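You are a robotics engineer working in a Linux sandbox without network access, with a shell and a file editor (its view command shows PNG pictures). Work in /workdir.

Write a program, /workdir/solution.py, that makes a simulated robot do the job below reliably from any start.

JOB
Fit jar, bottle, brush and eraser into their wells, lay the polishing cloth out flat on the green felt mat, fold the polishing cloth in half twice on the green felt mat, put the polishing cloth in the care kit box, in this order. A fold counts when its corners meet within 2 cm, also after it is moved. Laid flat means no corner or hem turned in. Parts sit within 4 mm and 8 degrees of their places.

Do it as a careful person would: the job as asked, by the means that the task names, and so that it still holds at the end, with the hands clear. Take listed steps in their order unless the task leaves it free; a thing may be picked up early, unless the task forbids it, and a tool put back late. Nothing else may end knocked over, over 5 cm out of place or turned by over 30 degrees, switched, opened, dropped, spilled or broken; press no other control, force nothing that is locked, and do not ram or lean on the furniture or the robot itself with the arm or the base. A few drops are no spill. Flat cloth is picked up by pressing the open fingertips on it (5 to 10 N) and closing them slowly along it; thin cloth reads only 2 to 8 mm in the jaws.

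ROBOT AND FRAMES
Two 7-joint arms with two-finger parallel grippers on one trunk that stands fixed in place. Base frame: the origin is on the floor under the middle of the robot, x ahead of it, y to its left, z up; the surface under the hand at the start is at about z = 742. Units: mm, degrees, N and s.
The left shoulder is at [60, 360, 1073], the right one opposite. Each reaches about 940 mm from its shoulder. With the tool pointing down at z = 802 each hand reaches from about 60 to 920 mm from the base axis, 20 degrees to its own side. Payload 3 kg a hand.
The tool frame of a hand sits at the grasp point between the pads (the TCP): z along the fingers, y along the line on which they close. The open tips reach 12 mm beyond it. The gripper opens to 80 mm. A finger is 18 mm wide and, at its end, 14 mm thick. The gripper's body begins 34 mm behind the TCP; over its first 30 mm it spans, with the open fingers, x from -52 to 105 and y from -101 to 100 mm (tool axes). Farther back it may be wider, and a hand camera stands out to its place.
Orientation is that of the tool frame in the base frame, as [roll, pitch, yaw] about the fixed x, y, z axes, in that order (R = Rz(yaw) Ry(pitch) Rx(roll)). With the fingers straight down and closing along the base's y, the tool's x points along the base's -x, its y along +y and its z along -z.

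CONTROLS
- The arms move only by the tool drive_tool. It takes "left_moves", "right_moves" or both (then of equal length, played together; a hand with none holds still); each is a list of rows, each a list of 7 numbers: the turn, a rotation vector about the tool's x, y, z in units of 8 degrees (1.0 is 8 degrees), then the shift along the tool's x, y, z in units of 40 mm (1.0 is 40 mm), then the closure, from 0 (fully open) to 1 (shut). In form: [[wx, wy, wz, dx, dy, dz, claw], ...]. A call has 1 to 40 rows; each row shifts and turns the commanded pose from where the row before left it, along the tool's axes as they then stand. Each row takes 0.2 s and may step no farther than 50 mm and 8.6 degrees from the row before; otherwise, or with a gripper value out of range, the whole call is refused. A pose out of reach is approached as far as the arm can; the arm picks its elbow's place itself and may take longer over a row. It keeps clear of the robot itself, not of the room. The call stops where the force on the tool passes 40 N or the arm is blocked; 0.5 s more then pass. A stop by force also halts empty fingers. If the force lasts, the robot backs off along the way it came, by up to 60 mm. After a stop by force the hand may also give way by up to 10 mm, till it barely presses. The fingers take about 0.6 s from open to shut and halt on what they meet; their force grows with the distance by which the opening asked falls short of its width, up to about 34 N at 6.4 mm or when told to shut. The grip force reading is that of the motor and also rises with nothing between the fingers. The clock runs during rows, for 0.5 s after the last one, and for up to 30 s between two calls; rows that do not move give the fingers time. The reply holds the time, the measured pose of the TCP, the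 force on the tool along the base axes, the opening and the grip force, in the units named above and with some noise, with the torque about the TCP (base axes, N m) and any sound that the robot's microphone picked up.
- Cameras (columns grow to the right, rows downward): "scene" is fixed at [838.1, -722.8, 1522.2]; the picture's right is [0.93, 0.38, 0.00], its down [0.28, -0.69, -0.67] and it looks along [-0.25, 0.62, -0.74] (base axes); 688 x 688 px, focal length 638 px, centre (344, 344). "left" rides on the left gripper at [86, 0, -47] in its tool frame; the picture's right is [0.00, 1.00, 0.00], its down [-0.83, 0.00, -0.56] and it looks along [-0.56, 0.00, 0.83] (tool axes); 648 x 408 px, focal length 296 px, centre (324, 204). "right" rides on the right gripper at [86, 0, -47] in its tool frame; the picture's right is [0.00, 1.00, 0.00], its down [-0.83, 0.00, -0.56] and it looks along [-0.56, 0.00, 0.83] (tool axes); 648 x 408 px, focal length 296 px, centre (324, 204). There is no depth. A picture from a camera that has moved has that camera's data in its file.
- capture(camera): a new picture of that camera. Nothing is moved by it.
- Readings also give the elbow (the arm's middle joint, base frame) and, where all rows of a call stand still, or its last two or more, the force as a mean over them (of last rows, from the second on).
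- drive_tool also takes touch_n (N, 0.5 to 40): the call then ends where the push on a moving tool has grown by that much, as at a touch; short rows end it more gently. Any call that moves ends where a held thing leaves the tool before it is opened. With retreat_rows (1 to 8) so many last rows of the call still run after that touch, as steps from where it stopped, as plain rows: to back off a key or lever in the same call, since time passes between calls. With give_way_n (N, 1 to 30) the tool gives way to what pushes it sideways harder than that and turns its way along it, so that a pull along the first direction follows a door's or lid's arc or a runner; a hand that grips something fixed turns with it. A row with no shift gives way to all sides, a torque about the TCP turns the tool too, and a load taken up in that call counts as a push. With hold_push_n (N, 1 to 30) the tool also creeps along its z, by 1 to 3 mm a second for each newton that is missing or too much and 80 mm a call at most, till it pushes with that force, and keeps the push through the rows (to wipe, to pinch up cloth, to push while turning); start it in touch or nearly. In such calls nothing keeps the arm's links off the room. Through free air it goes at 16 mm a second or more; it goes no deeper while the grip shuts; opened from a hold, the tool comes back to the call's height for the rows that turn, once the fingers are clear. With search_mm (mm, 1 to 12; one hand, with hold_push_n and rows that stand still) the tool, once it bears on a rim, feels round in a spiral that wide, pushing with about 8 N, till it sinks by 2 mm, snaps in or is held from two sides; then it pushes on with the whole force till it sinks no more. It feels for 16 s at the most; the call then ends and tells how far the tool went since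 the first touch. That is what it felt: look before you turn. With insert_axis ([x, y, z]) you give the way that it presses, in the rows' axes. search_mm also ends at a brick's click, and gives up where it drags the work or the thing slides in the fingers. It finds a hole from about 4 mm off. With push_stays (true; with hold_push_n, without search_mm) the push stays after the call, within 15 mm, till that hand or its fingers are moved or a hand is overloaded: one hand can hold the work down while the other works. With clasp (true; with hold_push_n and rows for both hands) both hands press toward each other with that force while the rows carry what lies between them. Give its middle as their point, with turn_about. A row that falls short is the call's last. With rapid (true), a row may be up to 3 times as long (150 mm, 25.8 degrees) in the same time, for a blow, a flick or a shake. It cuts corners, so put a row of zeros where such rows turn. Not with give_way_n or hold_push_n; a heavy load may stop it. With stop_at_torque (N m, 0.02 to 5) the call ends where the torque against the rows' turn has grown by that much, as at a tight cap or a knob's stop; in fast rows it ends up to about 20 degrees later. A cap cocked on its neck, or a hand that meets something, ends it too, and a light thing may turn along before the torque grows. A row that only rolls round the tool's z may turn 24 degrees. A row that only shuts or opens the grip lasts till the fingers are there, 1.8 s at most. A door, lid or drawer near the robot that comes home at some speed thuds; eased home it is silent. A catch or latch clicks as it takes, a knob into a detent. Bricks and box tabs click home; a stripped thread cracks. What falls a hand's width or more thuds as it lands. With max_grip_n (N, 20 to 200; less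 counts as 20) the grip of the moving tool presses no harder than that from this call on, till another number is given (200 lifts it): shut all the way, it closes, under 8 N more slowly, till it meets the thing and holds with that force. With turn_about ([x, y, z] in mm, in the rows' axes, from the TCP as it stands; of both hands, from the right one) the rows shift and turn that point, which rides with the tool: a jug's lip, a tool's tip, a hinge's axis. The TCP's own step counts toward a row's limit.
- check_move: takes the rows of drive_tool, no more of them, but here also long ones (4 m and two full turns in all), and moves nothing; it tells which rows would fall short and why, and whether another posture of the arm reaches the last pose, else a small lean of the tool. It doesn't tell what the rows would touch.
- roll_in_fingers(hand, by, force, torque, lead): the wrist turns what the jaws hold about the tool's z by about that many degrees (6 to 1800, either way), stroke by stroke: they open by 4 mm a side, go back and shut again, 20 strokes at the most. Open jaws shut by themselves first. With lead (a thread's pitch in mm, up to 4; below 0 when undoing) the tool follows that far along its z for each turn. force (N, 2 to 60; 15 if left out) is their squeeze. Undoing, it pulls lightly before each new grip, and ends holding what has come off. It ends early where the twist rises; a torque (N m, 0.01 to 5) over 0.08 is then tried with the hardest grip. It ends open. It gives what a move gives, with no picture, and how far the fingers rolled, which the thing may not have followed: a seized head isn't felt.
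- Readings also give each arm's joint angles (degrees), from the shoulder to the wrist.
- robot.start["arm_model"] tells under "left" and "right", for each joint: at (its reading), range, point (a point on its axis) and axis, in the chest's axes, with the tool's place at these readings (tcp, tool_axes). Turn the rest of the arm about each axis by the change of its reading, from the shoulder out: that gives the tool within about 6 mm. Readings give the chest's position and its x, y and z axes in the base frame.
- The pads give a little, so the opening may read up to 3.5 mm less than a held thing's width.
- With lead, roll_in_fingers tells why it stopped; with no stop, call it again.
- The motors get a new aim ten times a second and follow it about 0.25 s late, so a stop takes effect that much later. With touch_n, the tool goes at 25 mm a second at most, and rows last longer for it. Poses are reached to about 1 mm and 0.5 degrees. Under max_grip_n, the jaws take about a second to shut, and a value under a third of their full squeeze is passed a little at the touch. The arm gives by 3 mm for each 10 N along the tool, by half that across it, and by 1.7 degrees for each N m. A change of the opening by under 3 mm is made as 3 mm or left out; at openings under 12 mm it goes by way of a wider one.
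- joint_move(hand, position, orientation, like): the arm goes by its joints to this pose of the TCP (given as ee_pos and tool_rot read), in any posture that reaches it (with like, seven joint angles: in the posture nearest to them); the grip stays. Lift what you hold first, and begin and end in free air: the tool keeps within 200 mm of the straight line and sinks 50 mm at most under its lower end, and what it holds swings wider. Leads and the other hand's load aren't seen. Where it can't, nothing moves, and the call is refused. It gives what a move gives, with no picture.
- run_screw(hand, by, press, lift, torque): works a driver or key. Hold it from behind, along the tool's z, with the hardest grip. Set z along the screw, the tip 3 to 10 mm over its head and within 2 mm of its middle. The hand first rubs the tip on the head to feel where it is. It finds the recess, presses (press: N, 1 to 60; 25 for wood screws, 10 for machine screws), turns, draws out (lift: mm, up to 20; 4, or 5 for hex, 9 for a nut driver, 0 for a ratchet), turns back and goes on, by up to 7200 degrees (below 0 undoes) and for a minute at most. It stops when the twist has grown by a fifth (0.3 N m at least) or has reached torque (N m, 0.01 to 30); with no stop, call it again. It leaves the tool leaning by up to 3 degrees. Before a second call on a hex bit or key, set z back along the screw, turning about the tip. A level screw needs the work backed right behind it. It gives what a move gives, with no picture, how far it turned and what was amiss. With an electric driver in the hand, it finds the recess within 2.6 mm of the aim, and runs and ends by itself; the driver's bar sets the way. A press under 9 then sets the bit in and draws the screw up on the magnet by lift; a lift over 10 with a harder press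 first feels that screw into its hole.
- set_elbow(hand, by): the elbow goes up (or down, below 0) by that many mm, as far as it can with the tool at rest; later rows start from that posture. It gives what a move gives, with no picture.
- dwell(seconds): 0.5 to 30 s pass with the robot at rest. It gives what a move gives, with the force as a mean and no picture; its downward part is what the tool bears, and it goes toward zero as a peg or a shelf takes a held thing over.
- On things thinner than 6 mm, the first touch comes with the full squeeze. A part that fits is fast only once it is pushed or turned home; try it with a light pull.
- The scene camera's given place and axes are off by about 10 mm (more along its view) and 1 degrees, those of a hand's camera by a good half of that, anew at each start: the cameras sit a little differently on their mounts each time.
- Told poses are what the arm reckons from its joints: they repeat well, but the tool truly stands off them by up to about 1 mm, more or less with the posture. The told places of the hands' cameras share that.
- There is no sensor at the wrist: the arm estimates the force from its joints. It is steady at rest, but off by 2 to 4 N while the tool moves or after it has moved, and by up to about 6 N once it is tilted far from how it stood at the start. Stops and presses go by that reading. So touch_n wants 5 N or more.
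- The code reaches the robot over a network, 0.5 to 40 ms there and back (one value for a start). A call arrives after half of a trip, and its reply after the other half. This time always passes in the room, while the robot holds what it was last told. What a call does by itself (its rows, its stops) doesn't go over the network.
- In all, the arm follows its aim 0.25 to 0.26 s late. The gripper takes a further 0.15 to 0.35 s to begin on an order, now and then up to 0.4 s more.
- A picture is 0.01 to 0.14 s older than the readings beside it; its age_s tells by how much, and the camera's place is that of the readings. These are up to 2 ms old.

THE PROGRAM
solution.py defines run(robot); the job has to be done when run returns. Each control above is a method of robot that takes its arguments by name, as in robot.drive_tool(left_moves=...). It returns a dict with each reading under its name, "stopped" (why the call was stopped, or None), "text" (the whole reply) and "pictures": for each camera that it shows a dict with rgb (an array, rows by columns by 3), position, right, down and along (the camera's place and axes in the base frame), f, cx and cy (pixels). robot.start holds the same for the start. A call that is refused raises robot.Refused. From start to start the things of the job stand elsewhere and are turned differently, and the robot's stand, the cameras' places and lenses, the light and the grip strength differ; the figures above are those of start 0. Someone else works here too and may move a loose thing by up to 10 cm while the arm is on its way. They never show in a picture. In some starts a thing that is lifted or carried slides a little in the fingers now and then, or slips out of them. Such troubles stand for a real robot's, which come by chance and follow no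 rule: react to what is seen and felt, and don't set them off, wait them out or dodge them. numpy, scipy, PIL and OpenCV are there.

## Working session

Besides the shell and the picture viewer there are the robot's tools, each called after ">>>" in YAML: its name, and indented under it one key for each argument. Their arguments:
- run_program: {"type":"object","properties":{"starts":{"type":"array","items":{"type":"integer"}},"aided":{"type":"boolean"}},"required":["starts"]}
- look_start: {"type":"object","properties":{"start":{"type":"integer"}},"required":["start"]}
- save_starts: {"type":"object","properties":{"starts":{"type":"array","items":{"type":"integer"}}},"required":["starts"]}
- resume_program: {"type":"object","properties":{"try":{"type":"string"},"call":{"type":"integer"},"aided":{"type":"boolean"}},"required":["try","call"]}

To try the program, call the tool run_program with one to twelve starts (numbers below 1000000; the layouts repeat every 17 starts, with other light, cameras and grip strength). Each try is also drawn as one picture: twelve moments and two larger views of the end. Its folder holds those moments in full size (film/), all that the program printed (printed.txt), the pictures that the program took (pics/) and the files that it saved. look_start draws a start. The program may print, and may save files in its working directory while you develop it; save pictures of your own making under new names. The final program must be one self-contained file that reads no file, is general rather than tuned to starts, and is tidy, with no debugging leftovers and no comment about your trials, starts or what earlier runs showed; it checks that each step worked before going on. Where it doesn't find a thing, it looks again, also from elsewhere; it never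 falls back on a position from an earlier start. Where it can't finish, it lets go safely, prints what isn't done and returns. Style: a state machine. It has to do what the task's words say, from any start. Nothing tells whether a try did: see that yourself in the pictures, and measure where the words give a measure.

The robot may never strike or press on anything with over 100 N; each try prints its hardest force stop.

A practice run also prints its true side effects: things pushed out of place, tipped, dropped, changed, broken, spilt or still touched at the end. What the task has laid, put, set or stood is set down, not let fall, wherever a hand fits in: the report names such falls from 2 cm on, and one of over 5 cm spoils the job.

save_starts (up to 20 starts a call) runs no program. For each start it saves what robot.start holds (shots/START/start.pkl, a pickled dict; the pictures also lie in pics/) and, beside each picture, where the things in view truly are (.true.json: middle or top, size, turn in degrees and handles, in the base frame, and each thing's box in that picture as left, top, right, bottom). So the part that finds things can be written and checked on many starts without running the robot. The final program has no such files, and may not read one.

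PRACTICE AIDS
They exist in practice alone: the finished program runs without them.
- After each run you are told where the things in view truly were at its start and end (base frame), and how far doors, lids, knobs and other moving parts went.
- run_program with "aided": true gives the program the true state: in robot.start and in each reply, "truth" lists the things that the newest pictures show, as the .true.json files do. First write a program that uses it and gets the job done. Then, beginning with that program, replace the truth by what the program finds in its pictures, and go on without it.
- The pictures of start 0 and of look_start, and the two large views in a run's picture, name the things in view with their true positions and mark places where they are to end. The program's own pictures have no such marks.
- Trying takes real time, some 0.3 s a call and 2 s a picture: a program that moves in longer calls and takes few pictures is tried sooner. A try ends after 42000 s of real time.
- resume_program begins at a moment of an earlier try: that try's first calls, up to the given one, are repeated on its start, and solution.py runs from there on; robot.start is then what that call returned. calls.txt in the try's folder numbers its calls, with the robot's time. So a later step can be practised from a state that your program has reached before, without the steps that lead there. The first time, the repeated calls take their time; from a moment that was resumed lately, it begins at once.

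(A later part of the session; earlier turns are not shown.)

View /workdir/v/a.jpg

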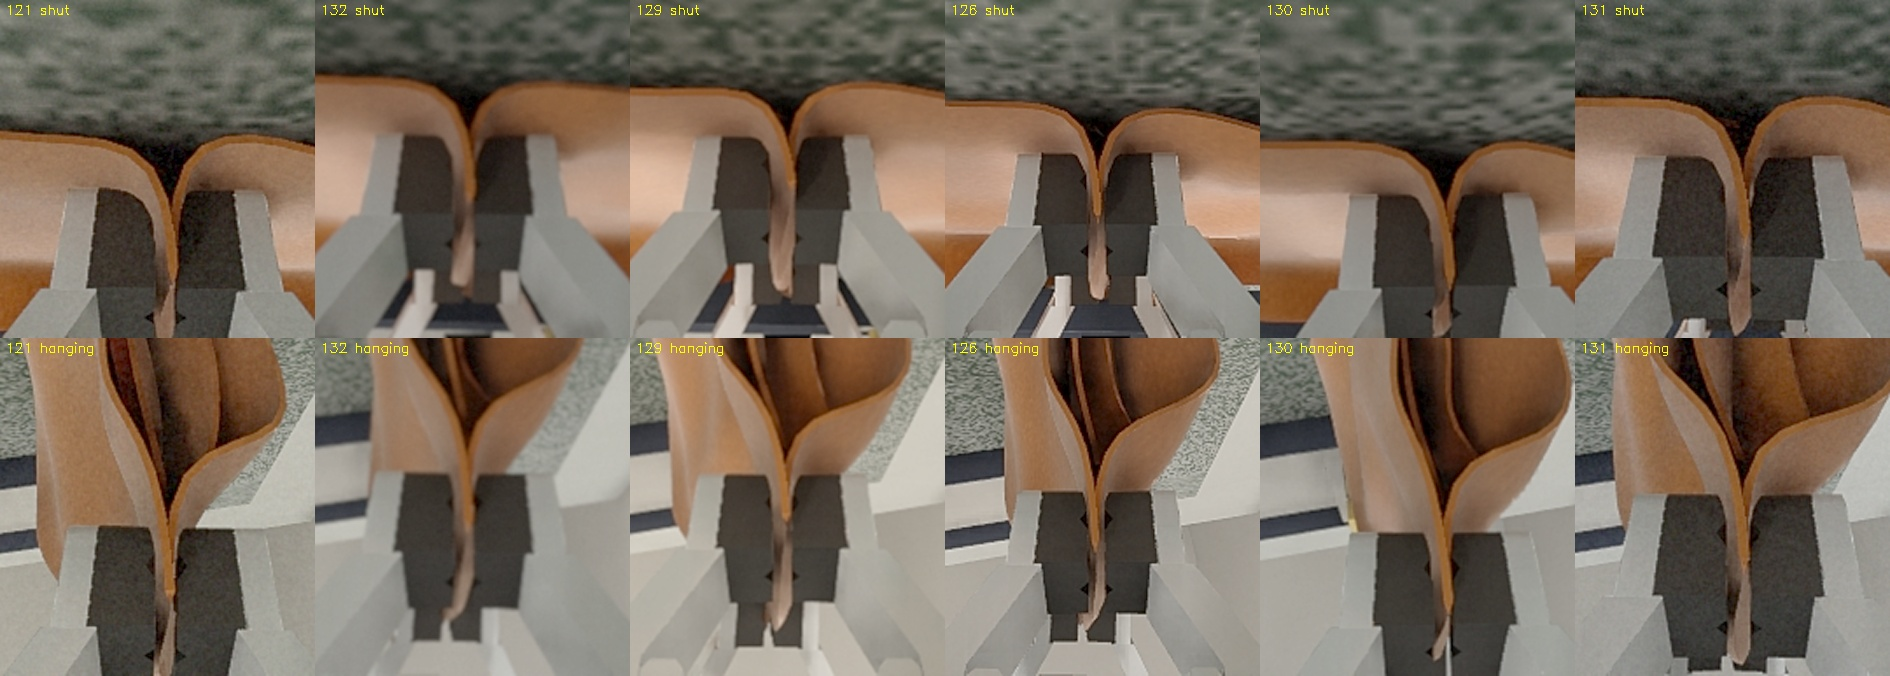

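```bash
cd /workdir; ls; wc -l m_*.py; cat m_cloth.py
```

```text
__pycache__
at.py
build.py
dev.py
dev_drop.py
devjob.py
dry.py
ed.py
f1.py
geo.py
lib0.py
lp.py
m_cloth.py
m_fabric.py
m_head.py
m_job.py
m_main.py
m_motion.py
m_plan.py
m_things.py
m_vision.py
mont.py
mp.py
ms.py
mz.py
old_cloth1.txt
old_cloth2.txt
old_cloth3.txt
old_cloth4.txt
old_cloth5.txt
pics
pk.py
pt.py
rect.py
runs
s1.py
s2.py
shots
sm.py
solution.py
sp.py
sq.py
start0
t1.py
t10.py
t11.py
t12.py
t13.py
t14.py
t15.py
t16.py
t17.py
t2.py
t3.py
t4.py
t5.py
t6.py
t7.py
t8.py
t9.py
t_plan.py
tf.py
tl.py
tv.py
tv2.py
tv3.py
tv4.py
tx.py
v
v2.sh
vw.py
x1.py
x2.py
x3.py
x4.py
x5.py
zm.py
  314 m_cloth.py
   97 m_fabric.py
   14 m_head.py
  354 m_job.py
   33 m_main.py
  181 m_motion.py
  175 m_plan.py
   86 m_things.py
  414 m_vision.py
 1668 total
# ---------------------------------------------------------------------------
# The cloth
# ---------------------------------------------------------------------------

HALF = CLOTH_SIDE / 2
SLIDE_N = 6
CLOTH_GRIP_N = 20
PINCH_GAP = 57
GATHERED_GAP = 22
MM_PER_N = 0.55
AHEAD, LEFT, BACK, RIGHT = 0.0, 90.0, 180.0, -90.0
SIDE = {"left": 1, "right": -1}
PRESSING_HAND = np.vstack([HAND_BODY, finger_points(FULL_OPENING)])
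CLOTH_STEPS = ("lay the cloth flat", "fold it once", "fold it a second time", "put it in the box")
DRAW_Z = 808.0
DRAW_PATH = ((-115, 180), (-110, 100), (-70, 25), (-10, -25), (58, -55))
TRAIL = 115.0


@dataclass(frozen=True)
class Fold:
    """Both hands pinch the line to fold, lift it till the halves hang together, and lay them down toward the robot.

    Each row of lifting and laying holds the way toward the robot, the height and the lean of the fingers.
    """
    pitch: float
    force: float
    thinnest: float
    lifting: tuple
    laying: tuple


FIRST_FOLD = Fold(0, 8, 1.2, ((0, 800, 0), (0, 830, 0), (-50, 900, 0)),
                  ((-20, 880, 0), (40, 830, 0), (100, 785, 0), (130, 763, 0)))
SECOND_FOLD = Fold(20, 25, 2.95, ((0, 800, 0), (0, 860, 0), (-45, 898, 4), (-95, 906, 10)),
                   ((-85, 885, 12), (-25, 877, 24), (35, 855, 38), (85, 832, 47), (135, 811, 50)))


def touching(pose):
    """The pose at the height where the fingertips just meet flat cloth."""
    return at_height(pose, MAT_Z + TIP_LENGTH + 2.5 + pose[4] / 10)


class ClothWork(PartStates):
    """Looking at the cloth, sliding it and pinching it."""

    cloth = None

    @property
    def home(self):
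        """Where the cloth's middle should be for folding."""
        return vec(self.mat.origin[0] - MAT_SIZE[0] / 2 + HALF + 17, max(0.0, self.box_side + 195))

    @property
    def tray(self):
        return self.box @ Frame.upright(*TRAY_CENTRE, 0, 0)

    @property
    def box_side(self):
        return self.box.origin[1] + BOX_SIZE[1] / 2

    def see_cloth(self, level=MAT_Z + 2):
        """Looks from above, from one place after another, till the cloth's whole rim has been seen."""
        target = self.cloth.centre if self.cloth else self.mat((0, 270, 0))[:2]
        views = []
        for turn, elsewhere in ((0, (0, 0)), (40, (0, 300)), (-40, (-60, -300)), (0, (-250, 0)), (70, (0, 0))):
            views.append(self.unscreened(self.look_at(target - (40, 0), 1030, turn)))
            cloth = Silhouette(views, self.mat.origin, level)
            if cloth.whole:
                self.cloth = cloth
                return cloth
            target = (cloth.centre + cloth.cut.mean(axis=0)) / 2 if cloth.found else self.mat((*elsewhere, 0))[:2]
        raise GiveUp("the cloth was not found")

    def cloth_stayed(self, hand, slack):
        return self.cloth.stayed(self.unscreened(self.look(hand)), slack)

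    def bear_down(self, poses, force):
        """Presses open fingertips on the cloth, by as much as the arms give under that force. Returns the aims."""
        self.arms.move({hand: [raised(touching(pose), 3)] for hand, pose in poses.items()}, step=15, rest=0)
        pressed = {hand: raised(touching(pose), -MM_PER_N * force) for hand, pose in poses.items()}
        self.arms.move({hand: [pose] for hand, pose in pressed.items()}, step=3)
        return pressed

    def plan_slide(self, start, end):
        """The hand and poses that get farthest along a slide; start and end are x, y and the hand's yaw."""
        fence = Obstacle(self.mat @ Frame.upright(0, MAT_SIZE[1] / 2 + 115, 0, 0), (500, 100), 0, TRAVEL_Z)
        obstacles, choices = self.obstacles() + [fence], []
        for hand, flip, pitch in product(HANDS, (-180, 0, 180), (0, 10, 18)):
            poses = [touching(vec(x, y, 0, yaw + flip, pitch, 0)) for x, y, yaw in np.linspace(start, end, 21)]
            margins = [min(reach_margin(hand, pose), 3 * clearance(Frame.of_tool(pose)(PRESSING_HAND), obstacles) - 15)
                       for pose in poses]
            count = next((k for k, margin in enumerate(margins) if margin < 0), len(poses))
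            if count > 1:
                twist = abs(poses[count // 2][3] - bearing(poses[count // 2][:2] - SHOULDERS[hand][:2]))
                merit = count - pitch / 20 + min(40, *margins[:count]) / 40 - twist / 400
                choices.append((merit, hand, poses[0], poses[count - 1]))
        return max(choices, key=lambda choice: choice[0])[1:] if choices else None

    def slide_cloth(self, start, end):
        """Presses the open fingertips on the cloth and slides it over the mat, if it still lies where it did."""
        plan, arms = self.plan_slide(start, end), self.arms
        if plan is None:
            return
        hand, first, last = plan
        self.bring(hand, at_height(first, TRAVEL_Z))
        if not self.cloth_stayed(hand, 20):
            return
        arms.go(hand, raised(first, 45), rest=0)
        height = self.bear_down({hand: first}, SLIDE_N)[hand][2]
        arms.go(hand, at_height(last, height), step=25, turn=5, rest=0)
        arms.go(hand, raised(arms.aim[hand], 50), step=30, rest=0)
        self.cloth.centre = self.cloth.centre + (last - first)[:2] * 0.8

    def work_fingers(self, poses, goal):
        """Takes the fingers of hands that are pressed to these poses slowly to an opening."""
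        arms = self.arms
        for _ in range(8):
            now = max((arms.opening(hand) for hand in poses), key=lambda opening: abs(opening - goal))
            if abs(now - goal) < 3:
                break
            gaps = np.linspace(now, goal, 1 + round(abs(now - goal) / 5))[1:]
            paths = {hand: [pose] * len(gaps) for hand, pose in poses.items()}
            if arms.play(paths, dict.fromkeys(poses, gaps), max_grip_n=200):
                arms.move({hand: [pose] for hand, pose in poses.items()}, gaps={hand: arms.opening(hand) for hand in poses})

    def pinch(self, poses, force):
        """Gathers a ridge under the pressed fingertips, then takes the pressure off and shuts them on it."""
        self.work_fingers(self.bear_down(poses, force), GATHERED_GAP)
        for _ in range(3):
            if not self.arms.move({hand: [raised(touching(pose), 2)] for hand, pose in poses.items()}, step=4):
                break
        self.shut_on_cloth(poses)

    def unpinch(self, poses, force):
        """Lets a pinched ridge go and spreads it flat again."""
        self.arms.set_gap(dict.fromkeys(poses, GATHERED_GAP))
        self.work_fingers(self.bear_down(poses, force), PINCH_GAP)

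    def shut_on_cloth(self, hands, force=CLOTH_GRIP_N):
        for _ in range(4):
            stopped = self.arms.set_gap(dict.fromkeys(hands, 0), max_grip_n=force)
            if not stopped and all(self.arms.opening(hand) < 10 for hand in hands):
                break

    def fold(self, fold, left, right):
        """Folds the cloth along the line through two points. Returns whether the hands held it to the end."""
        arms, yaw = self.arms, bearing(left - right) - 90
        poses = {hand: vec(*point, MAT_Z + 45, yaw - 90 * SIDE[hand], fold.pitch, -SIDE[hand] * fold.force / 32)
                 for hand, point in zip(HANDS, (left, right))}
        apart = {hand: at_height(pose, TRAVEL_Z) - vec(*heading(pose[3]) * 50, 0, 0, 0, 0) for hand, pose in poses.items()}

        def follow(rows, **options):
            routes = {hand: [vec(*(pose[:2] - heading(yaw) * way), z, *pose[3:5], SIDE[hand] * lean)
                             for way, z, lean in rows] for hand, pose in poses.items()}
            arms.move(routes, **options)

        def holding():
            return fold.thinnest < arms.opening("left") < 10 and 1.2 < arms.opening("right") < 10

        arms.travel(apart, dict.fromkeys(HANDS, PINCH_GAP))
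        if not all(self.cloth_stayed(hand, 8) for hand in HANDS):
            return False
        arms.move({hand: [pose] for hand, pose in poses.items()}, step=30)
        self.pinch(poses, fold.force)
        held = holding()
        if held:
            follow(fold.lifting, step=22, rest=2)
            follow(fold.laying, step=15, rest=0)
            arms.set_gap(dict.fromkeys(HANDS, 24))
            self.cloth.centre = self.cloth.centre - heading(yaw) * 70
        else:
            self.unpinch(poses, fold.force)
        away = vec(*heading(yaw) * -0.8 * fold.laying[-1][2] * held, 35, 0, 0, 0)
        arms.move({hand: [arms.aim[hand] + away] for hand in HANDS}, step=15, rest=0)
        arms.move({hand: [pose] for hand, pose in apart.items()}, rest=0)
        return held


class ClothStates(ClothWork):
    """The states that smooth the cloth, fold it and put it away. Each returns the next state."""

    strokes = 0
    steps_done = 0

    def study_cloth(self):
        cloth = self.see_cloth()
        self.steps_done = int(cloth.flat)
        if not cloth.spread:
            return self.smooth_cloth
        if not cloth.flat:
            return self.free_corner
        if np.all(np.abs(cloth.centre - self.home) < (15, 30)) and abs(cloth.yaw) < 8:
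            return self.fold_once
        return self.centre_cloth

    def smooth_cloth(self):
        """Draws the cloth along the mat by its leading edge; what trails behind unrolls on the felt."""
        cloth = self.cloth
        ends = {RIGHT: self.box_side + 75, LEFT: self.mat.origin[1] + 365}
        way = RIGHT if cloth.centre[1] > sum(ends.values()) / 2 else LEFT
        bunched = cloth.share < 0.5
        aside = -40 if bunched and way == RIGHT else (0, 0, 70, 70, -70, -70)[self.strokes % 6]
        point, facing = cloth.edge(way + cloth.yaw, aside)
        point = point - heading(facing) * 18
        self.slide_cloth(vec(*point, facing), vec(point[0] + self.home[0] - cloth.centre[0], ends[way], way))
        self.strokes += 1
        return self.study_cloth

    def free_corner(self):
        """Lifts the cloth beside a corner that is turned in, so that it falls free, and lays it down trailing."""
        _, corner, outward = self.cloth.worst_corner()
        spot = corner - 43 * heading(outward - 45) - 35 * heading(outward + 45)
        plan = self.plan_slide(vec(*spot, outward + 45), vec(*spot + 30 * heading(outward), outward + 45))
        if plan is None:
            return self.smooth_cloth
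        hand, first, last = plan
        self.bring(hand, at_height(first, TRAVEL_Z), PINCH_GAP)
        if self.cloth_stayed(hand, 8):
            self.arms.go(hand, raised(first, 45), rest=0)
            self.pinch({hand: first}, FIRST_FOLD.force)
            self.arms.go(hand, raised(first, 30), raised(last, 75), step=15, rest=2)
            self.look(hand)
            self.arms.go(hand, raised(last, 50), raised(first, 15), raised(first, 2), step=10, rest=0)
            self.unpinch({hand: first}, FIRST_FOLD.force)
            self.arms.go(hand, raised(first, 50), step=30, rest=0)
        return self.study_cloth

    def centre_cloth(self):
        """Draws the flat cloth to where it is folded, by the edge that leads on the way there."""
        cloth = self.cloth
        way = 90 * round(bearing(self.home - cloth.centre) / 90)
        reach = 70 if way == AHEAD else HALF - 25
        self.slide_cloth(vec(*cloth.centre + heading(way + cloth.yaw) * reach, way + cloth.yaw),
                         vec(*self.home + heading(way) * reach, way))
        return self.study_cloth

    def fold_once(self):
        near_left, near_right, far_right, far_left = self.cloth.corners(self.cloth.yaw)
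        left, right = (near_left + far_left) / 2, (near_right + far_right) / 2
        inward = 35 * unit(right - left)
        self.fold(FIRST_FOLD, left + inward, right - inward)
        if not self.see_cloth().folded(1):
            return self.study_cloth
        self.steps_done = 2
        return self.turn_strip

    def turn_strip(self):
        """Turns the once folded cloth a quarter, so that its open side faces left."""
        self.slide_cloth(vec(*self.cloth.centre, self.cloth.yaw), vec(*self.home, 90))
        return self.fold_twice

    def fold_twice(self):
        cloth = self.see_cloth()
        near, _, _, far = cloth.corners(cloth.yaw)
        middle, inward = (near + far) / 2, heading(bearing(far - near) - 90)
        if not self.fold(SECOND_FOLD, middle + 12 * inward, middle + 109 * inward):
            return self.fold_twice
        return self.place_packet

    def place_packet(self):
        """Slides the twice folded cloth to where the way into the box begins."""
        cloth, start = self.see_cloth(MAT_Z + 6), self.tray((-5, 320, 0))[:2]
        if not cloth.folded(2):
            raise GiveUp("the second fold is not neat")
        self.steps_done = 3
        if np.all(np.abs(cloth.centre - start) < (12, 30)):
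            return self.take_packet
        self.slide_cloth(vec(*cloth.centre, cloth.yaw), vec(*start, 0))
        return self.place_packet

    def take_packet(self):
        """Shuts the fingers across the corner where the two creases meet."""
        arms = self.arms
        _, tip, _, far = self.cloth.corners(self.cloth.yaw)
        pose = touching(vec(*tip + 18 * unit(far - tip), 0, bearing(far - tip), 0, 0))
        self.bring("right", at_height(pose, TRAVEL_Z))
        if not self.cloth_stayed("right", 10):
            return self.place_packet
        arms.go("right", raised(pose, 35), rest=0)
        self.work_fingers(self.bear_down({"right": pose}, 7), GATHERED_GAP)
        arms.go("right", raised(pose, -0.5), step=4)
        self.shut_on_cloth(["right"], 200)
        if arms.opening("right") > 1.2:
            return self.stow_packet
        arms.go("right", raised(pose, 50), gap=FULL_OPENING)
        return self.place_packet

    def stow_packet(self):
        """Draws the folded cloth over the box's wall. Its layers stay in line as long as it trails and never hangs."""
        arms = self.arms
        start = arms.aim["right"]
        tail, poses = start[:2] + TRAIL * heading(start[3]), [at_height(start, 785)]
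        stops = [start[:2], *self.tray(np.insert(DRAW_PATH, 2, 0, axis=1))[:, :2]]
        for point in np.vstack([np.linspace(first, last, 7)[1:] for first, last in zip(stops, stops[1:])]):
            tail = point + TRAIL * unit(tail - point)
            pose = vec(*point, DRAW_Z, bearing(tail - point), -15, 0)
            poses.append(raised(pose, max(0.0, 10 - hand_clearance(pose, 0, self.obstacles()))))
        arms.go("right", *poses, step=16, rest=2)
        arms.set_gap({"right": 24})
        clear = arms.aim["right"] + vec(*-25 * heading(poses[-1][3]), 35, 0, 0, 0)
        arms.go("right", clear, raised(clear, 40), step=15)
        return self.check_all

    def check_all(self):
        view = self.look_at(self.tray((-20, 0, 0)), 1000)
        self.check_box(view)
        self.seated = [part for part in PARTS if self.sits_in_well(part, [view])]
        cloth = Silhouette([self.unscreened(view)], self.mat.origin, TRAY_FLOOR + 6)
        inside = np.abs(self.tray.inverse()(np.insert(cloth.rim, 2, 0, axis=1))[:, :2]) < np.array(TRAY_SIZE) / 2 + 15
        if not (cloth.folded(2) and inside.all()):
            raise GiveUp("the cloth does not lie neatly in the box")
        self.steps_done = 4
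        return None
```

```bash
cd /workdir; cat m_head.py m_motion.py m_fabric.py m_main.py; cat devjob.py x4.py build.py
```

```text
import math
from collections import Counter
from contextlib import suppress
from copy import copy
from dataclasses import dataclass
from functools import cache, cached_property
from itertools import product

import cv2
import numpy as np
from scipy import ndimage
from scipy.optimize import least_squares
from scipy.spatial.transform import Rotation

# ---------------------------------------------------------------------------
# Poses and motion
#
# A pose is [x, y, z, yaw, pitch, roll]. All zero angles: fingers down, closing
# along the base's y, camera on the robot's side. Pitch swings the fingertips
# away from the camera, roll swings them to the left.
# ---------------------------------------------------------------------------

HANDS = ("left", "right")
FINGERS_DOWN = np.diag([-1.0, 1.0, -1.0])
FULL_OPENING = 80.0
TIP_LENGTH = 12.0
TRAVEL_Z = 890.0
UP = np.array([0.0, 0.0, 1.0])


def vec(*values):
    return np.array(values, float)


PARK = {"left": vec(430, 420, 1000, 0, 0, 0), "right": vec(430, -440, 1000, 0, 0, 0)}


def unit(v):
    return v / (np.linalg.norm(v, axis=-1, keepdims=True) + 1e-9)


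def heading(degrees):
    return vec(math.cos(math.radians(degrees)), math.sin(math.radians(degrees)))


def bearing(v):
    return math.degrees(math.atan2(v[1], v[0]))


def wrap(degrees, period=360.0):
    return (degrees + period / 2) % period - period / 2


def turned(yaw, pitch=0.0, roll=0.0):
    return Rotation.from_euler("ZYX", [yaw, -pitch, roll], degrees=True).as_matrix()


def tool_axes(pose):
    return turned(*pose[3:]) @ FINGERS_DOWN


def pose_from(position, axes, near_yaw):
    yaw, pitch, roll = Rotation.from_matrix(axes @ FINGERS_DOWN).as_euler("ZYX", degrees=True)
    return vec(*position, near_yaw + wrap(yaw - near_yaw), -pitch, roll)


def raised(pose, by):
    return pose + vec(0, 0, by, 0, 0, 0)


def at_height(pose, z):
    return raised(pose, z - pose[2])


class Arms:
    """Drives both arms through base-frame poses and keeps their last readings."""

    def __init__(self, robot):
        self.robot = robot
        self.reading = robot.start
        self.aim = {hand: np.zeros(6) for hand in HANDS}
        self.aim = {hand: self.pose(hand) for hand in HANDS}
        self.gap = {hand: self.opening(hand) for hand in HANDS}

    def pose(self, hand):
        axes = Rotation.from_euler("xyz", self.reading[hand + "_tool_rot"], degrees=True).as_matrix()
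        return pose_from(self.reading[hand + "_ee_pos"], axes, self.aim[hand][3])

    def opening(self, hand):
        return self.reading[hand + "_opening"]

    def force(self, hand):
        return np.array(self.reading[hand + "_force"], float)

    def rows(self, start, poses, gaps):
        rows = []
        for pose, gap in zip(poses, gaps):
            axes = tool_axes(start)
            turn = Rotation.from_matrix(axes.T @ tool_axes(pose)).as_rotvec(degrees=True) / 8
            shift = axes.T @ (pose[:3] - start[:3]) / 40
            rows.append([*turn.tolist(), *shift.tolist(), float(np.clip(1 - gap / FULL_OPENING, 0, 1))])
            start = pose
        return rows

    def play(self, paths, gaps=None, **options):
        """Runs one pose a row for each hand in paths. Returns why it stopped, or None."""
        count = len(next(iter(paths.values())))
        gaps = {hand: np.broadcast_to((gaps or {}).get(hand, self.gap[hand]), count) for hand in paths}
        for first in range(0, count, 40):
            part = slice(first, first + 40)
            moves = {hand + "_moves": self.rows(self.aim[hand], paths[hand][part], gaps[hand][part])
                     for hand in paths}
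            self.reading = self.robot.drive_tool(**moves, **options)
            stopped = self.reading["stopped"] or ("out of reach" in self.reading["text"] and "out of reach")
            for hand in paths:
                self.aim[hand] = np.array(paths[hand][part][-1], float)
                self.gap[hand] = float(gaps[hand][part][-1])
                if stopped or "hold_push_n" in options:
                    self.aim[hand] = self.pose(hand)
                    self.aim[hand][2] -= 0.3 * max(0.0, self.force(hand)[2])
            if stopped:
                return stopped
        return None

    def move(self, routes, step=45.0, turn=8.0, rest=1, gaps=None, **options):
        """Moves hands along straight legs, in step with each other; routes holds each hand's waypoints."""
        routes = {hand: np.vstack([self.aim[hand], route]) for hand, route in routes.items()}
        paths = {hand: [] for hand in routes}
        for leg in range(len(next(iter(routes.values()))) - 1):
            changes = [route[leg + 1] - route[leg] for route in routes.values()]
            count = max(max(np.linalg.norm(c[:3]) / step, np.linalg.norm(c[3:]) / turn) for c in changes)
            count = math.ceil(count - 1e-6)
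            for hand, route in routes.items():
                paths[hand] += list(np.linspace(route[leg], route[leg + 1], count + 1)[1:])
        for hand, path in paths.items():
            path += [routes[hand][-1]] * (rest if path else max(rest, 1))
        return self.play(paths, gaps, **options)

    def go(self, hand, *waypoints, gap=None, **options):
        return self.move({hand: waypoints}, gaps=None if gap is None else {hand: gap}, **options)

    def travel(self, targets, gaps=None, height=TRAVEL_Z):
        """Brings empty hands to their targets: up, across and down."""
        self.move({hand: [at_height(self.aim[hand], max(self.aim[hand][2], height))] for hand in targets}, step=35)
        for hand in targets:
            self.aim[hand] = self.pose(hand)
        above = {hand: [at_height(pose, max(pose[2], height))] for hand, pose in targets.items()}
        if self.move(above, gaps=gaps) and self.move(above, gaps=gaps):
            for hand, (pose,) in above.items():
                if np.linalg.norm(self.pose(hand) - pose) > 25:
                    self.unwind(hand)
            self.move(above, gaps=gaps)
        if any(pose[2] < height for pose in targets.values()):
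            self.move({hand: [pose] for hand, pose in targets.items()}, step=35)

    def unwind(self, hand):
        """Takes an arm that has run into its joints' ends back to the posture it began in."""
        self.go(hand, at_height(self.aim[hand], PARK[hand][2]))
        self.reading = self.robot.joint_move(hand=hand, position=PARK[hand][:3].tolist(), orientation=[180, 0, 180],
                                             like=self.robot.start[hand + "_joint angles"])
        self.aim[hand] = PARK[hand].copy()

    def set_gap(self, gaps, rows=1, **options):
        """Opens or shuts fingers evenly over so many rows, with the tools at rest."""
        ramps = {hand: np.linspace(min(self.opening(hand), FULL_OPENING), gap, rows + 1)[1:]
                 for hand, gap in gaps.items()}
        return self.play({hand: [self.aim[hand]] * rows for hand in gaps}, ramps, **options)

    def home_in(self, hand, pose, point=(0, 0, 0), tolerance=0.4, tries=5):
        """Corrects the aim until a point (tool frame) of the measured pose is over its place at pose."""
        wanted = pose[:3] + tool_axes(pose) @ point
        for _ in range(tries):
            now = self.pose(hand)
            miss = vec(*(wanted - now[:3] - tool_axes(now) @ point), *(pose[3:] - now[3:]))
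            if np.linalg.norm(miss[:2]) < tolerance and abs(miss[3]) < 0.4:
                break
            self.go(hand, self.aim[hand] + miss * vec(0.8, 0.8, 0.5, 0.8, 0.3, 0.3), rest=1)
        return np.linalg.norm(miss[:2])


SHOULDERS = {"left": vec(60, 360, 1073), "right": vec(60, -360, 1073)}
WRIST_REACH = 706.0
YAW_RANGE = {"left": (-195.0, 105.0), "right": (-105.0, 195.0)}


def reach_margin(hand, pose):
    """How far (mm) the wrist is from full stretch; negative too where the last joint runs out."""
    along = tool_axes(pose)[:, 2]
    outward = pose[:3] - 207 * along - SHOULDERS[hand]
    wrist = outward - 88 * unit(outward - along * (outward @ along))
    low, high = YAW_RANGE[hand]
    twist = pose[3] - bearing(outward)
    return min(WRIST_REACH - np.linalg.norm(wrist), 2 * (twist - low), 2 * (high - twist))


# ---------------------------------------------------------------------------
# The looks of the cloth
# ---------------------------------------------------------------------------

CLOTH_SIDE = 302.0


def redness(view):
    red, green, blue = cv2.split(view.colours)
    return np.minimum(red - green, 3 * (green - blue)) / (red + green + 0.05)


class Silhouette:
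    """The cloth from above: the largest patch of ground that is orange in every view that shows it."""

    def __init__(self, views, centre, level=MAT_Z + 2):
        origin = np.round(centre[:2]) - (400, 560)
        ground = lattice(origin[0] + np.arange(800), origin[1] + np.arange(1120), (level,)).reshape(1120, 800, 3)
        seen, bare = np.zeros((2, *ground.shape[:2]), bool)
        for view in views:
            pixels = view.project(ground).astype(np.float32)
            shown = view.lookup(view.clear, pixels)
            seen |= shown
            bare |= shown & (cv2.remap(redness(view), pixels, None, cv2.INTER_LINEAR) < 0.07)
        mask = cv2.morphologyEx((seen & ~bare).astype(np.uint8), cv2.MORPH_OPEN, np.ones((3, 3)))
        contours = cv2.findContours(mask, cv2.RETR_EXTERNAL, cv2.CHAIN_APPROX_NONE)[0]
        contour = max(contours, key=cv2.contourArea, default=np.zeros((1, 1, 2), np.int32))
        inside = cv2.fillPoly(np.zeros_like(mask), [contour], 1)
        self.rim = contour[:, 0] + origin
        self.points = ground[inside > 0][:, :2]
        self.centre = self.points.mean(axis=0)
        self.share = len(self.points) / CLOTH_SIDE ** 2
        hidden = ndimage.binary_dilation(~seen, iterations=3)[contour[:, 0, 1], contour[:, 0, 0]]
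        self.cut = self.rim[hidden]

    @property
    def found(self):
        return self.share > 0.08

    @property
    def whole(self):
        return self.found and len(self.cut) < 15

    @property
    def yaw(self):
        """The turn of the smallest rectangle round it, between -45 and 45 degrees."""
        return wrap(cv2.minAreaRect(self.rim.astype(np.float32))[2], 90)

    def extent(self, direction):
        return np.ptp(self.rim @ heading(direction))

    def edge(self, direction, aside=0.0, length=110.0):
        """The middle and the outward bearing of a stretch of the rim that faces in direction."""
        out, left = heading(direction), heading(direction + 90)
        local = (self.rim - self.centre) @ np.c_[left, out] - (aside, 0)
        stations = np.arange(-length / 2, length / 2 + 1, 5)
        depths = [local[np.abs(local[:, 0] - station) < 2, 1].max(initial=-np.inf) for station in stations]
        met = np.isfinite(depths)
        slope, depth = np.polyfit(stations[met], np.array(depths)[met], 1)
        return self.centre + left * aside + out * depth, direction - math.degrees(math.atan(slope))

    def corners(self, yaw):
        """Its outermost points: near left, near right, far right and far left."""
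        return np.array([self.rim[np.argmax(self.rim @ heading(yaw + turn))] for turn in (135, 225, 315, 45)])

    def worst_corner(self):
        """Of the points where its edges would meet, the one farthest off the rim: how far, the point, its bearing."""
        found = []
        for direction in self.yaw + np.arange(0, 360, 90):
            (first, facing), (second, turned_facing) = self.edge(direction, 80, 60), self.edge(direction + 90, -80, 60)
            normals = np.array([heading(facing), heading(turned_facing)])
            point = np.linalg.lstsq(normals, np.sum(normals * (first, second), axis=1), rcond=None)[0]
            found.append((np.linalg.norm(self.rim - point, axis=1).min(), point, direction + 45))
        return max(found, key=lambda corner: corner[0])

    @property
    def spread(self):
        return self.share > 0.985

    @property
    def flat(self):
        return self.spread and self.worst_corner()[0] < 7

    def folded(self, times):
        """Whether it has the outline of a cloth folded in half so many times."""
        short, long = sorted(self.extent(self.yaw + turn) for turn in (0, 90))
        if times == 1:
            return 0.47 < self.share < 0.59 and short < 172 and 285 < long < 328
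        return 0.22 < self.share < 0.34 and long < 190

    def stayed(self, view, slack):
        """Whether a later picture still shows cloth all over it, but for slack along the rim."""
        points = self.points[::23]
        points = points[[cv2.pointPolygonTest(self.rim.astype(np.float32), point.tolist(), True) > slack for point in points]]
        pixels = view.project(np.insert(points, 2, MAT_Z + 2, axis=1))
        shown = view.lookup(view.clear, pixels)
        return np.sum(view.lookup(redness(view), pixels)[shown] < 0.07) < 8 + 0.01 * shown.sum()
class Job(ClothStates):
    """Runs the states one after another, each a limited number of times."""

    VISITS = 14

    def run(self, state):
        visits = Counter()
        try:
            while state:
                visits[state.__name__, self.part] += 1
                if visits[state.__name__, self.part] > self.VISITS and state != self.choose_part:
                    raise GiveUp(f"{state.__name__} does not succeed")
                state = state()
        except Exception as reason:
            print(f"Stopped: {reason}.")
        undone = [f"fit the {part.name}" for part in PARTS if part not in self.seated] + [*CLOTH_STEPS[self.steps_done:]]
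        print("Not done: " + ", ".join(undone) + "." if undone else "Done.")
        with suppress(self.robot.Refused):
            self.withdraw()

    def withdraw(self):
        """Sets down whatever a hand still holds, and takes both hands clear."""
        arms = self.arms
        for hand in HANDS:
            if arms.gap[hand] == 0 and arms.opening(hand) > 1:
                arms.go(hand, at_height(arms.aim[hand], MAT_Z + 20), step=5, touch_n=6)
                arms.set_gap({hand: min(FULL_OPENING, arms.opening(hand) + 20)})
        arms.travel(PARK, dict.fromkeys(HANDS, FULL_OPENING))


def run(robot):
    job = Job(robot)
    job.run(job.survey)
import pickle,time,glob,os,traceback,io
np.set_printoptions(precision=1,suppress=True,linewidth=200)
class Spy:
    def __init__(s,robot):
        s.r=robot; s.start=robot.start; s.Refused=robot.Refused; s.log=[]; s.n=0; s.truth=robot.start.get('truth'); s.last=robot.start; s.tag=''
        s.f=open('trace.txt','w'); s.pic=open('log.pks','wb'); s.k=0; s.known={}
    def say(s,*a): print(*a,file=s.f,flush=True)
    def __getattr__(s,name):
        def f(**k):
            t=time.time(); r=getattr(s.r,name)(**k); s.n+=1
            if 'clock' in r:
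                s.last=r
                hs=[h for h in HANDS if h+'_moves' in k or k.get('hand')==h]
                line='#%d t=%.1f real %.0f n=%d %s %s'%(s.n,r['clock'],time.time()-t,len(k.get('left_moves') or k.get('right_moves') or []),{a:b for a,b in k.items() if 'moves' not in a} or '',r['stopped'] or '')
                for h in hs: line+=' | %s %s %s F%s o%.1f g%.0f'%(h[0],r[h+'_ee_pos'],r[h+'_tool_rot'],r[h+'_force'],r[h+'_opening'],r[h+'_grip_force'])
                extra=[l for l in r['text'].split('\n') if not l.startswith(('left','right','clock','chest','stopped')) or ' hand' in l[:12]]
                s.say(line,*extra)
            if name=='capture':
                d={**s.last,**r}; c=k['camera']; p=dict(d['pictures'][c]); p['rgb']=cv2.imencode('.png',p['rgb'],[cv2.IMWRITE_PNG_COMPRESSION,1])[1]; d['pictures']={c:p}
                pickle.dump((s.tag,c,d),s.pic); s.pic.flush(); s.say('#%d pic %d %s %s'%(s.n,s.k,c,s.tag)); s.k+=1
                for t in r.get('truth',[]):
                    n=t['name']; v=np.array(t.get('own_corners') or t.get('centre') or t.get('top')).round().astype(int).tolist()
                    v=(v,t.get('turn'),t.get('lies_open'),t.get('top_z'))
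                    if s.known.get(n)!=v:
                        s.known[n]=v; s.say('     truth',n,*[x for x in v if x is not None])
            return r
        return f
class Pick(pickle.Pickler):
    def persistent_id(s,o):
        if isinstance(o,Spy): return 'spy'
        if isinstance(o,Part): return 'part:'+o.name
        if isinstance(o,type) and o.__name__ in globals() and globals()[o.__name__] is o: return 'class:'+o.__name__
def unpick(f,spy):
    u=pickle.Unpickler(f)
    u.persistent_load=lambda i: spy if i=='spy' else next(p for p in PARTS if p.name==i[5:]) if i[:5]=='part:' else globals()[i[6:]]
    return u.load()
QUIET=('choose_part','let_go','carry_part','study_cloth','take_part','survey','insert_part','turn_strip','turn_packet')
def note(*a): SPY.say('   >',*a)
def spread(C): return [round(float(np.linalg.norm(np.subtract(C[i],C[j])))) for i,j in((0,1),(1,2),(2,3),(3,0),(0,2),(1,3))]
_see=ClothStates.see_cloth
def see_noted(self,*a,**k):
    c=_see(self,*a,**k); K=c.corners(c.yaw); t=SPY.known.get('polishing cloth')
    note('cloth share %.3f yaw %.1f'%(c.share,c.yaw),c.centre.round(),K.astype(int).tolist(),spread(K),'TRUE',t and (spread(t[0]),t[2:]))
    return c
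ClothStates.see_cloth=see_noted
def run(robot):
    global SPY
    SPY=spy=Spy(robot); job=Job(spy); name='survey'
    if RESUME:
        best=None
        for f in glob.glob('/workdir/runs/%s*/snap_*.pkl'%RESUME[0]):
            if abs(float(f.split('snap_')[1].split('_')[0])-robot.start['clock'])<0.6 and (best is None or f>best): 
                d=unpick(open(f,'rb'),spy)
                if np.allclose(d[1]['arms'].reading['right_ee_pos']+d[1]['arms'].reading['left_ee_pos'],robot.start['right_ee_pos']+robot.start['left_ee_pos'],atol=1): best=f; name,state=d
        job.__dict__.update(state); name=RESUME[1] if len(RESUME)>1 else name
    k=[0]
    def wrapped(n,fn):
        def w():
            spy.tag=n; k[0]+=1
            with open('snap_%.1f_%03d_%s.pkl'%(job.arms.reading['clock'],k[0],n),'wb') as f: Pick(f).dump((n,{a:b for a,b in job.__dict__.items() if type(b).__name__!="function"}))
            spy.say('== %s %s (after call %d)'%(n,job.part.name if job.part else '',spy.n)); n in QUIET or print(n,end=' ')
            if n in STOP.split(','): return None
            t=time.process_time(); nxt=fn(); spy.say('   cpu %.1f'%(time.process_time()-t)); return nxt
        w.__name__=n; return w
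    import inspect,re
    src=open('/workdir/solution.py').read()
    for n in set(re.findall(r'self\.(\w+)(?= if | else |$|,|\))',src,re.M))|{name}:
        fn=getattr(type(job),n,None)
        if inspect.isfunction(fn) and len(inspect.signature(fn).parameters)==1 and 'def %s(self)'%n in src: setattr(job,n,wrapped(n,getattr(job,n)))
    job.survey_=getattr(job,name)
    try: job.run(job.survey_)
    except Exception: traceback.print_exc(); spy.say(traceback.format_exc())

def show(self,tag,*hands):
    old=SPY.tag; SPY.tag=tag; SPY.known.pop('polishing cloth',None)
    for h in hands: self.look(h) if h in HANDS else self.robot.capture(camera=h)
    t=SPY.known.get('polishing cloth'); SPY.tag=old; hs=[h for h in hands if h in HANDS] or ['right']
    SPY.say('   @',tag,t and t[0],t and t[-1],'o',[self.arms.opening(h) for h in hs],self.arms.pose(hs[0])[:3].round().astype(int).tolist())
Job.show=show
"""python3 build.py [dev [resume_run_dir [state]]]"""
import sys,os
names=[n for n in('head','motion','things','plan','vision','fabric','job','cloth','main') if os.path.exists(f'/workdir/m_{n}.py')]
parts=[open(f'/workdir/m_{n}.py').read().strip('\n') for n in names]
src='\n\n\n'.join(parts)+'\n'
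if len(sys.argv)>1:
    src+='\n\nRESUME=%r\nSTOP=%r\n'%(sys.argv[2:],os.environ.get('STOP',''))+open('/workdir/devjob.py').read()+''.join(open(f).read() for f in os.environ.get('EXTRA','').split())
open('/workdir/solution.py','w').write(src)
compile(src,'solution.py','exec'); print(len(src.split('\n')),'lines')
```

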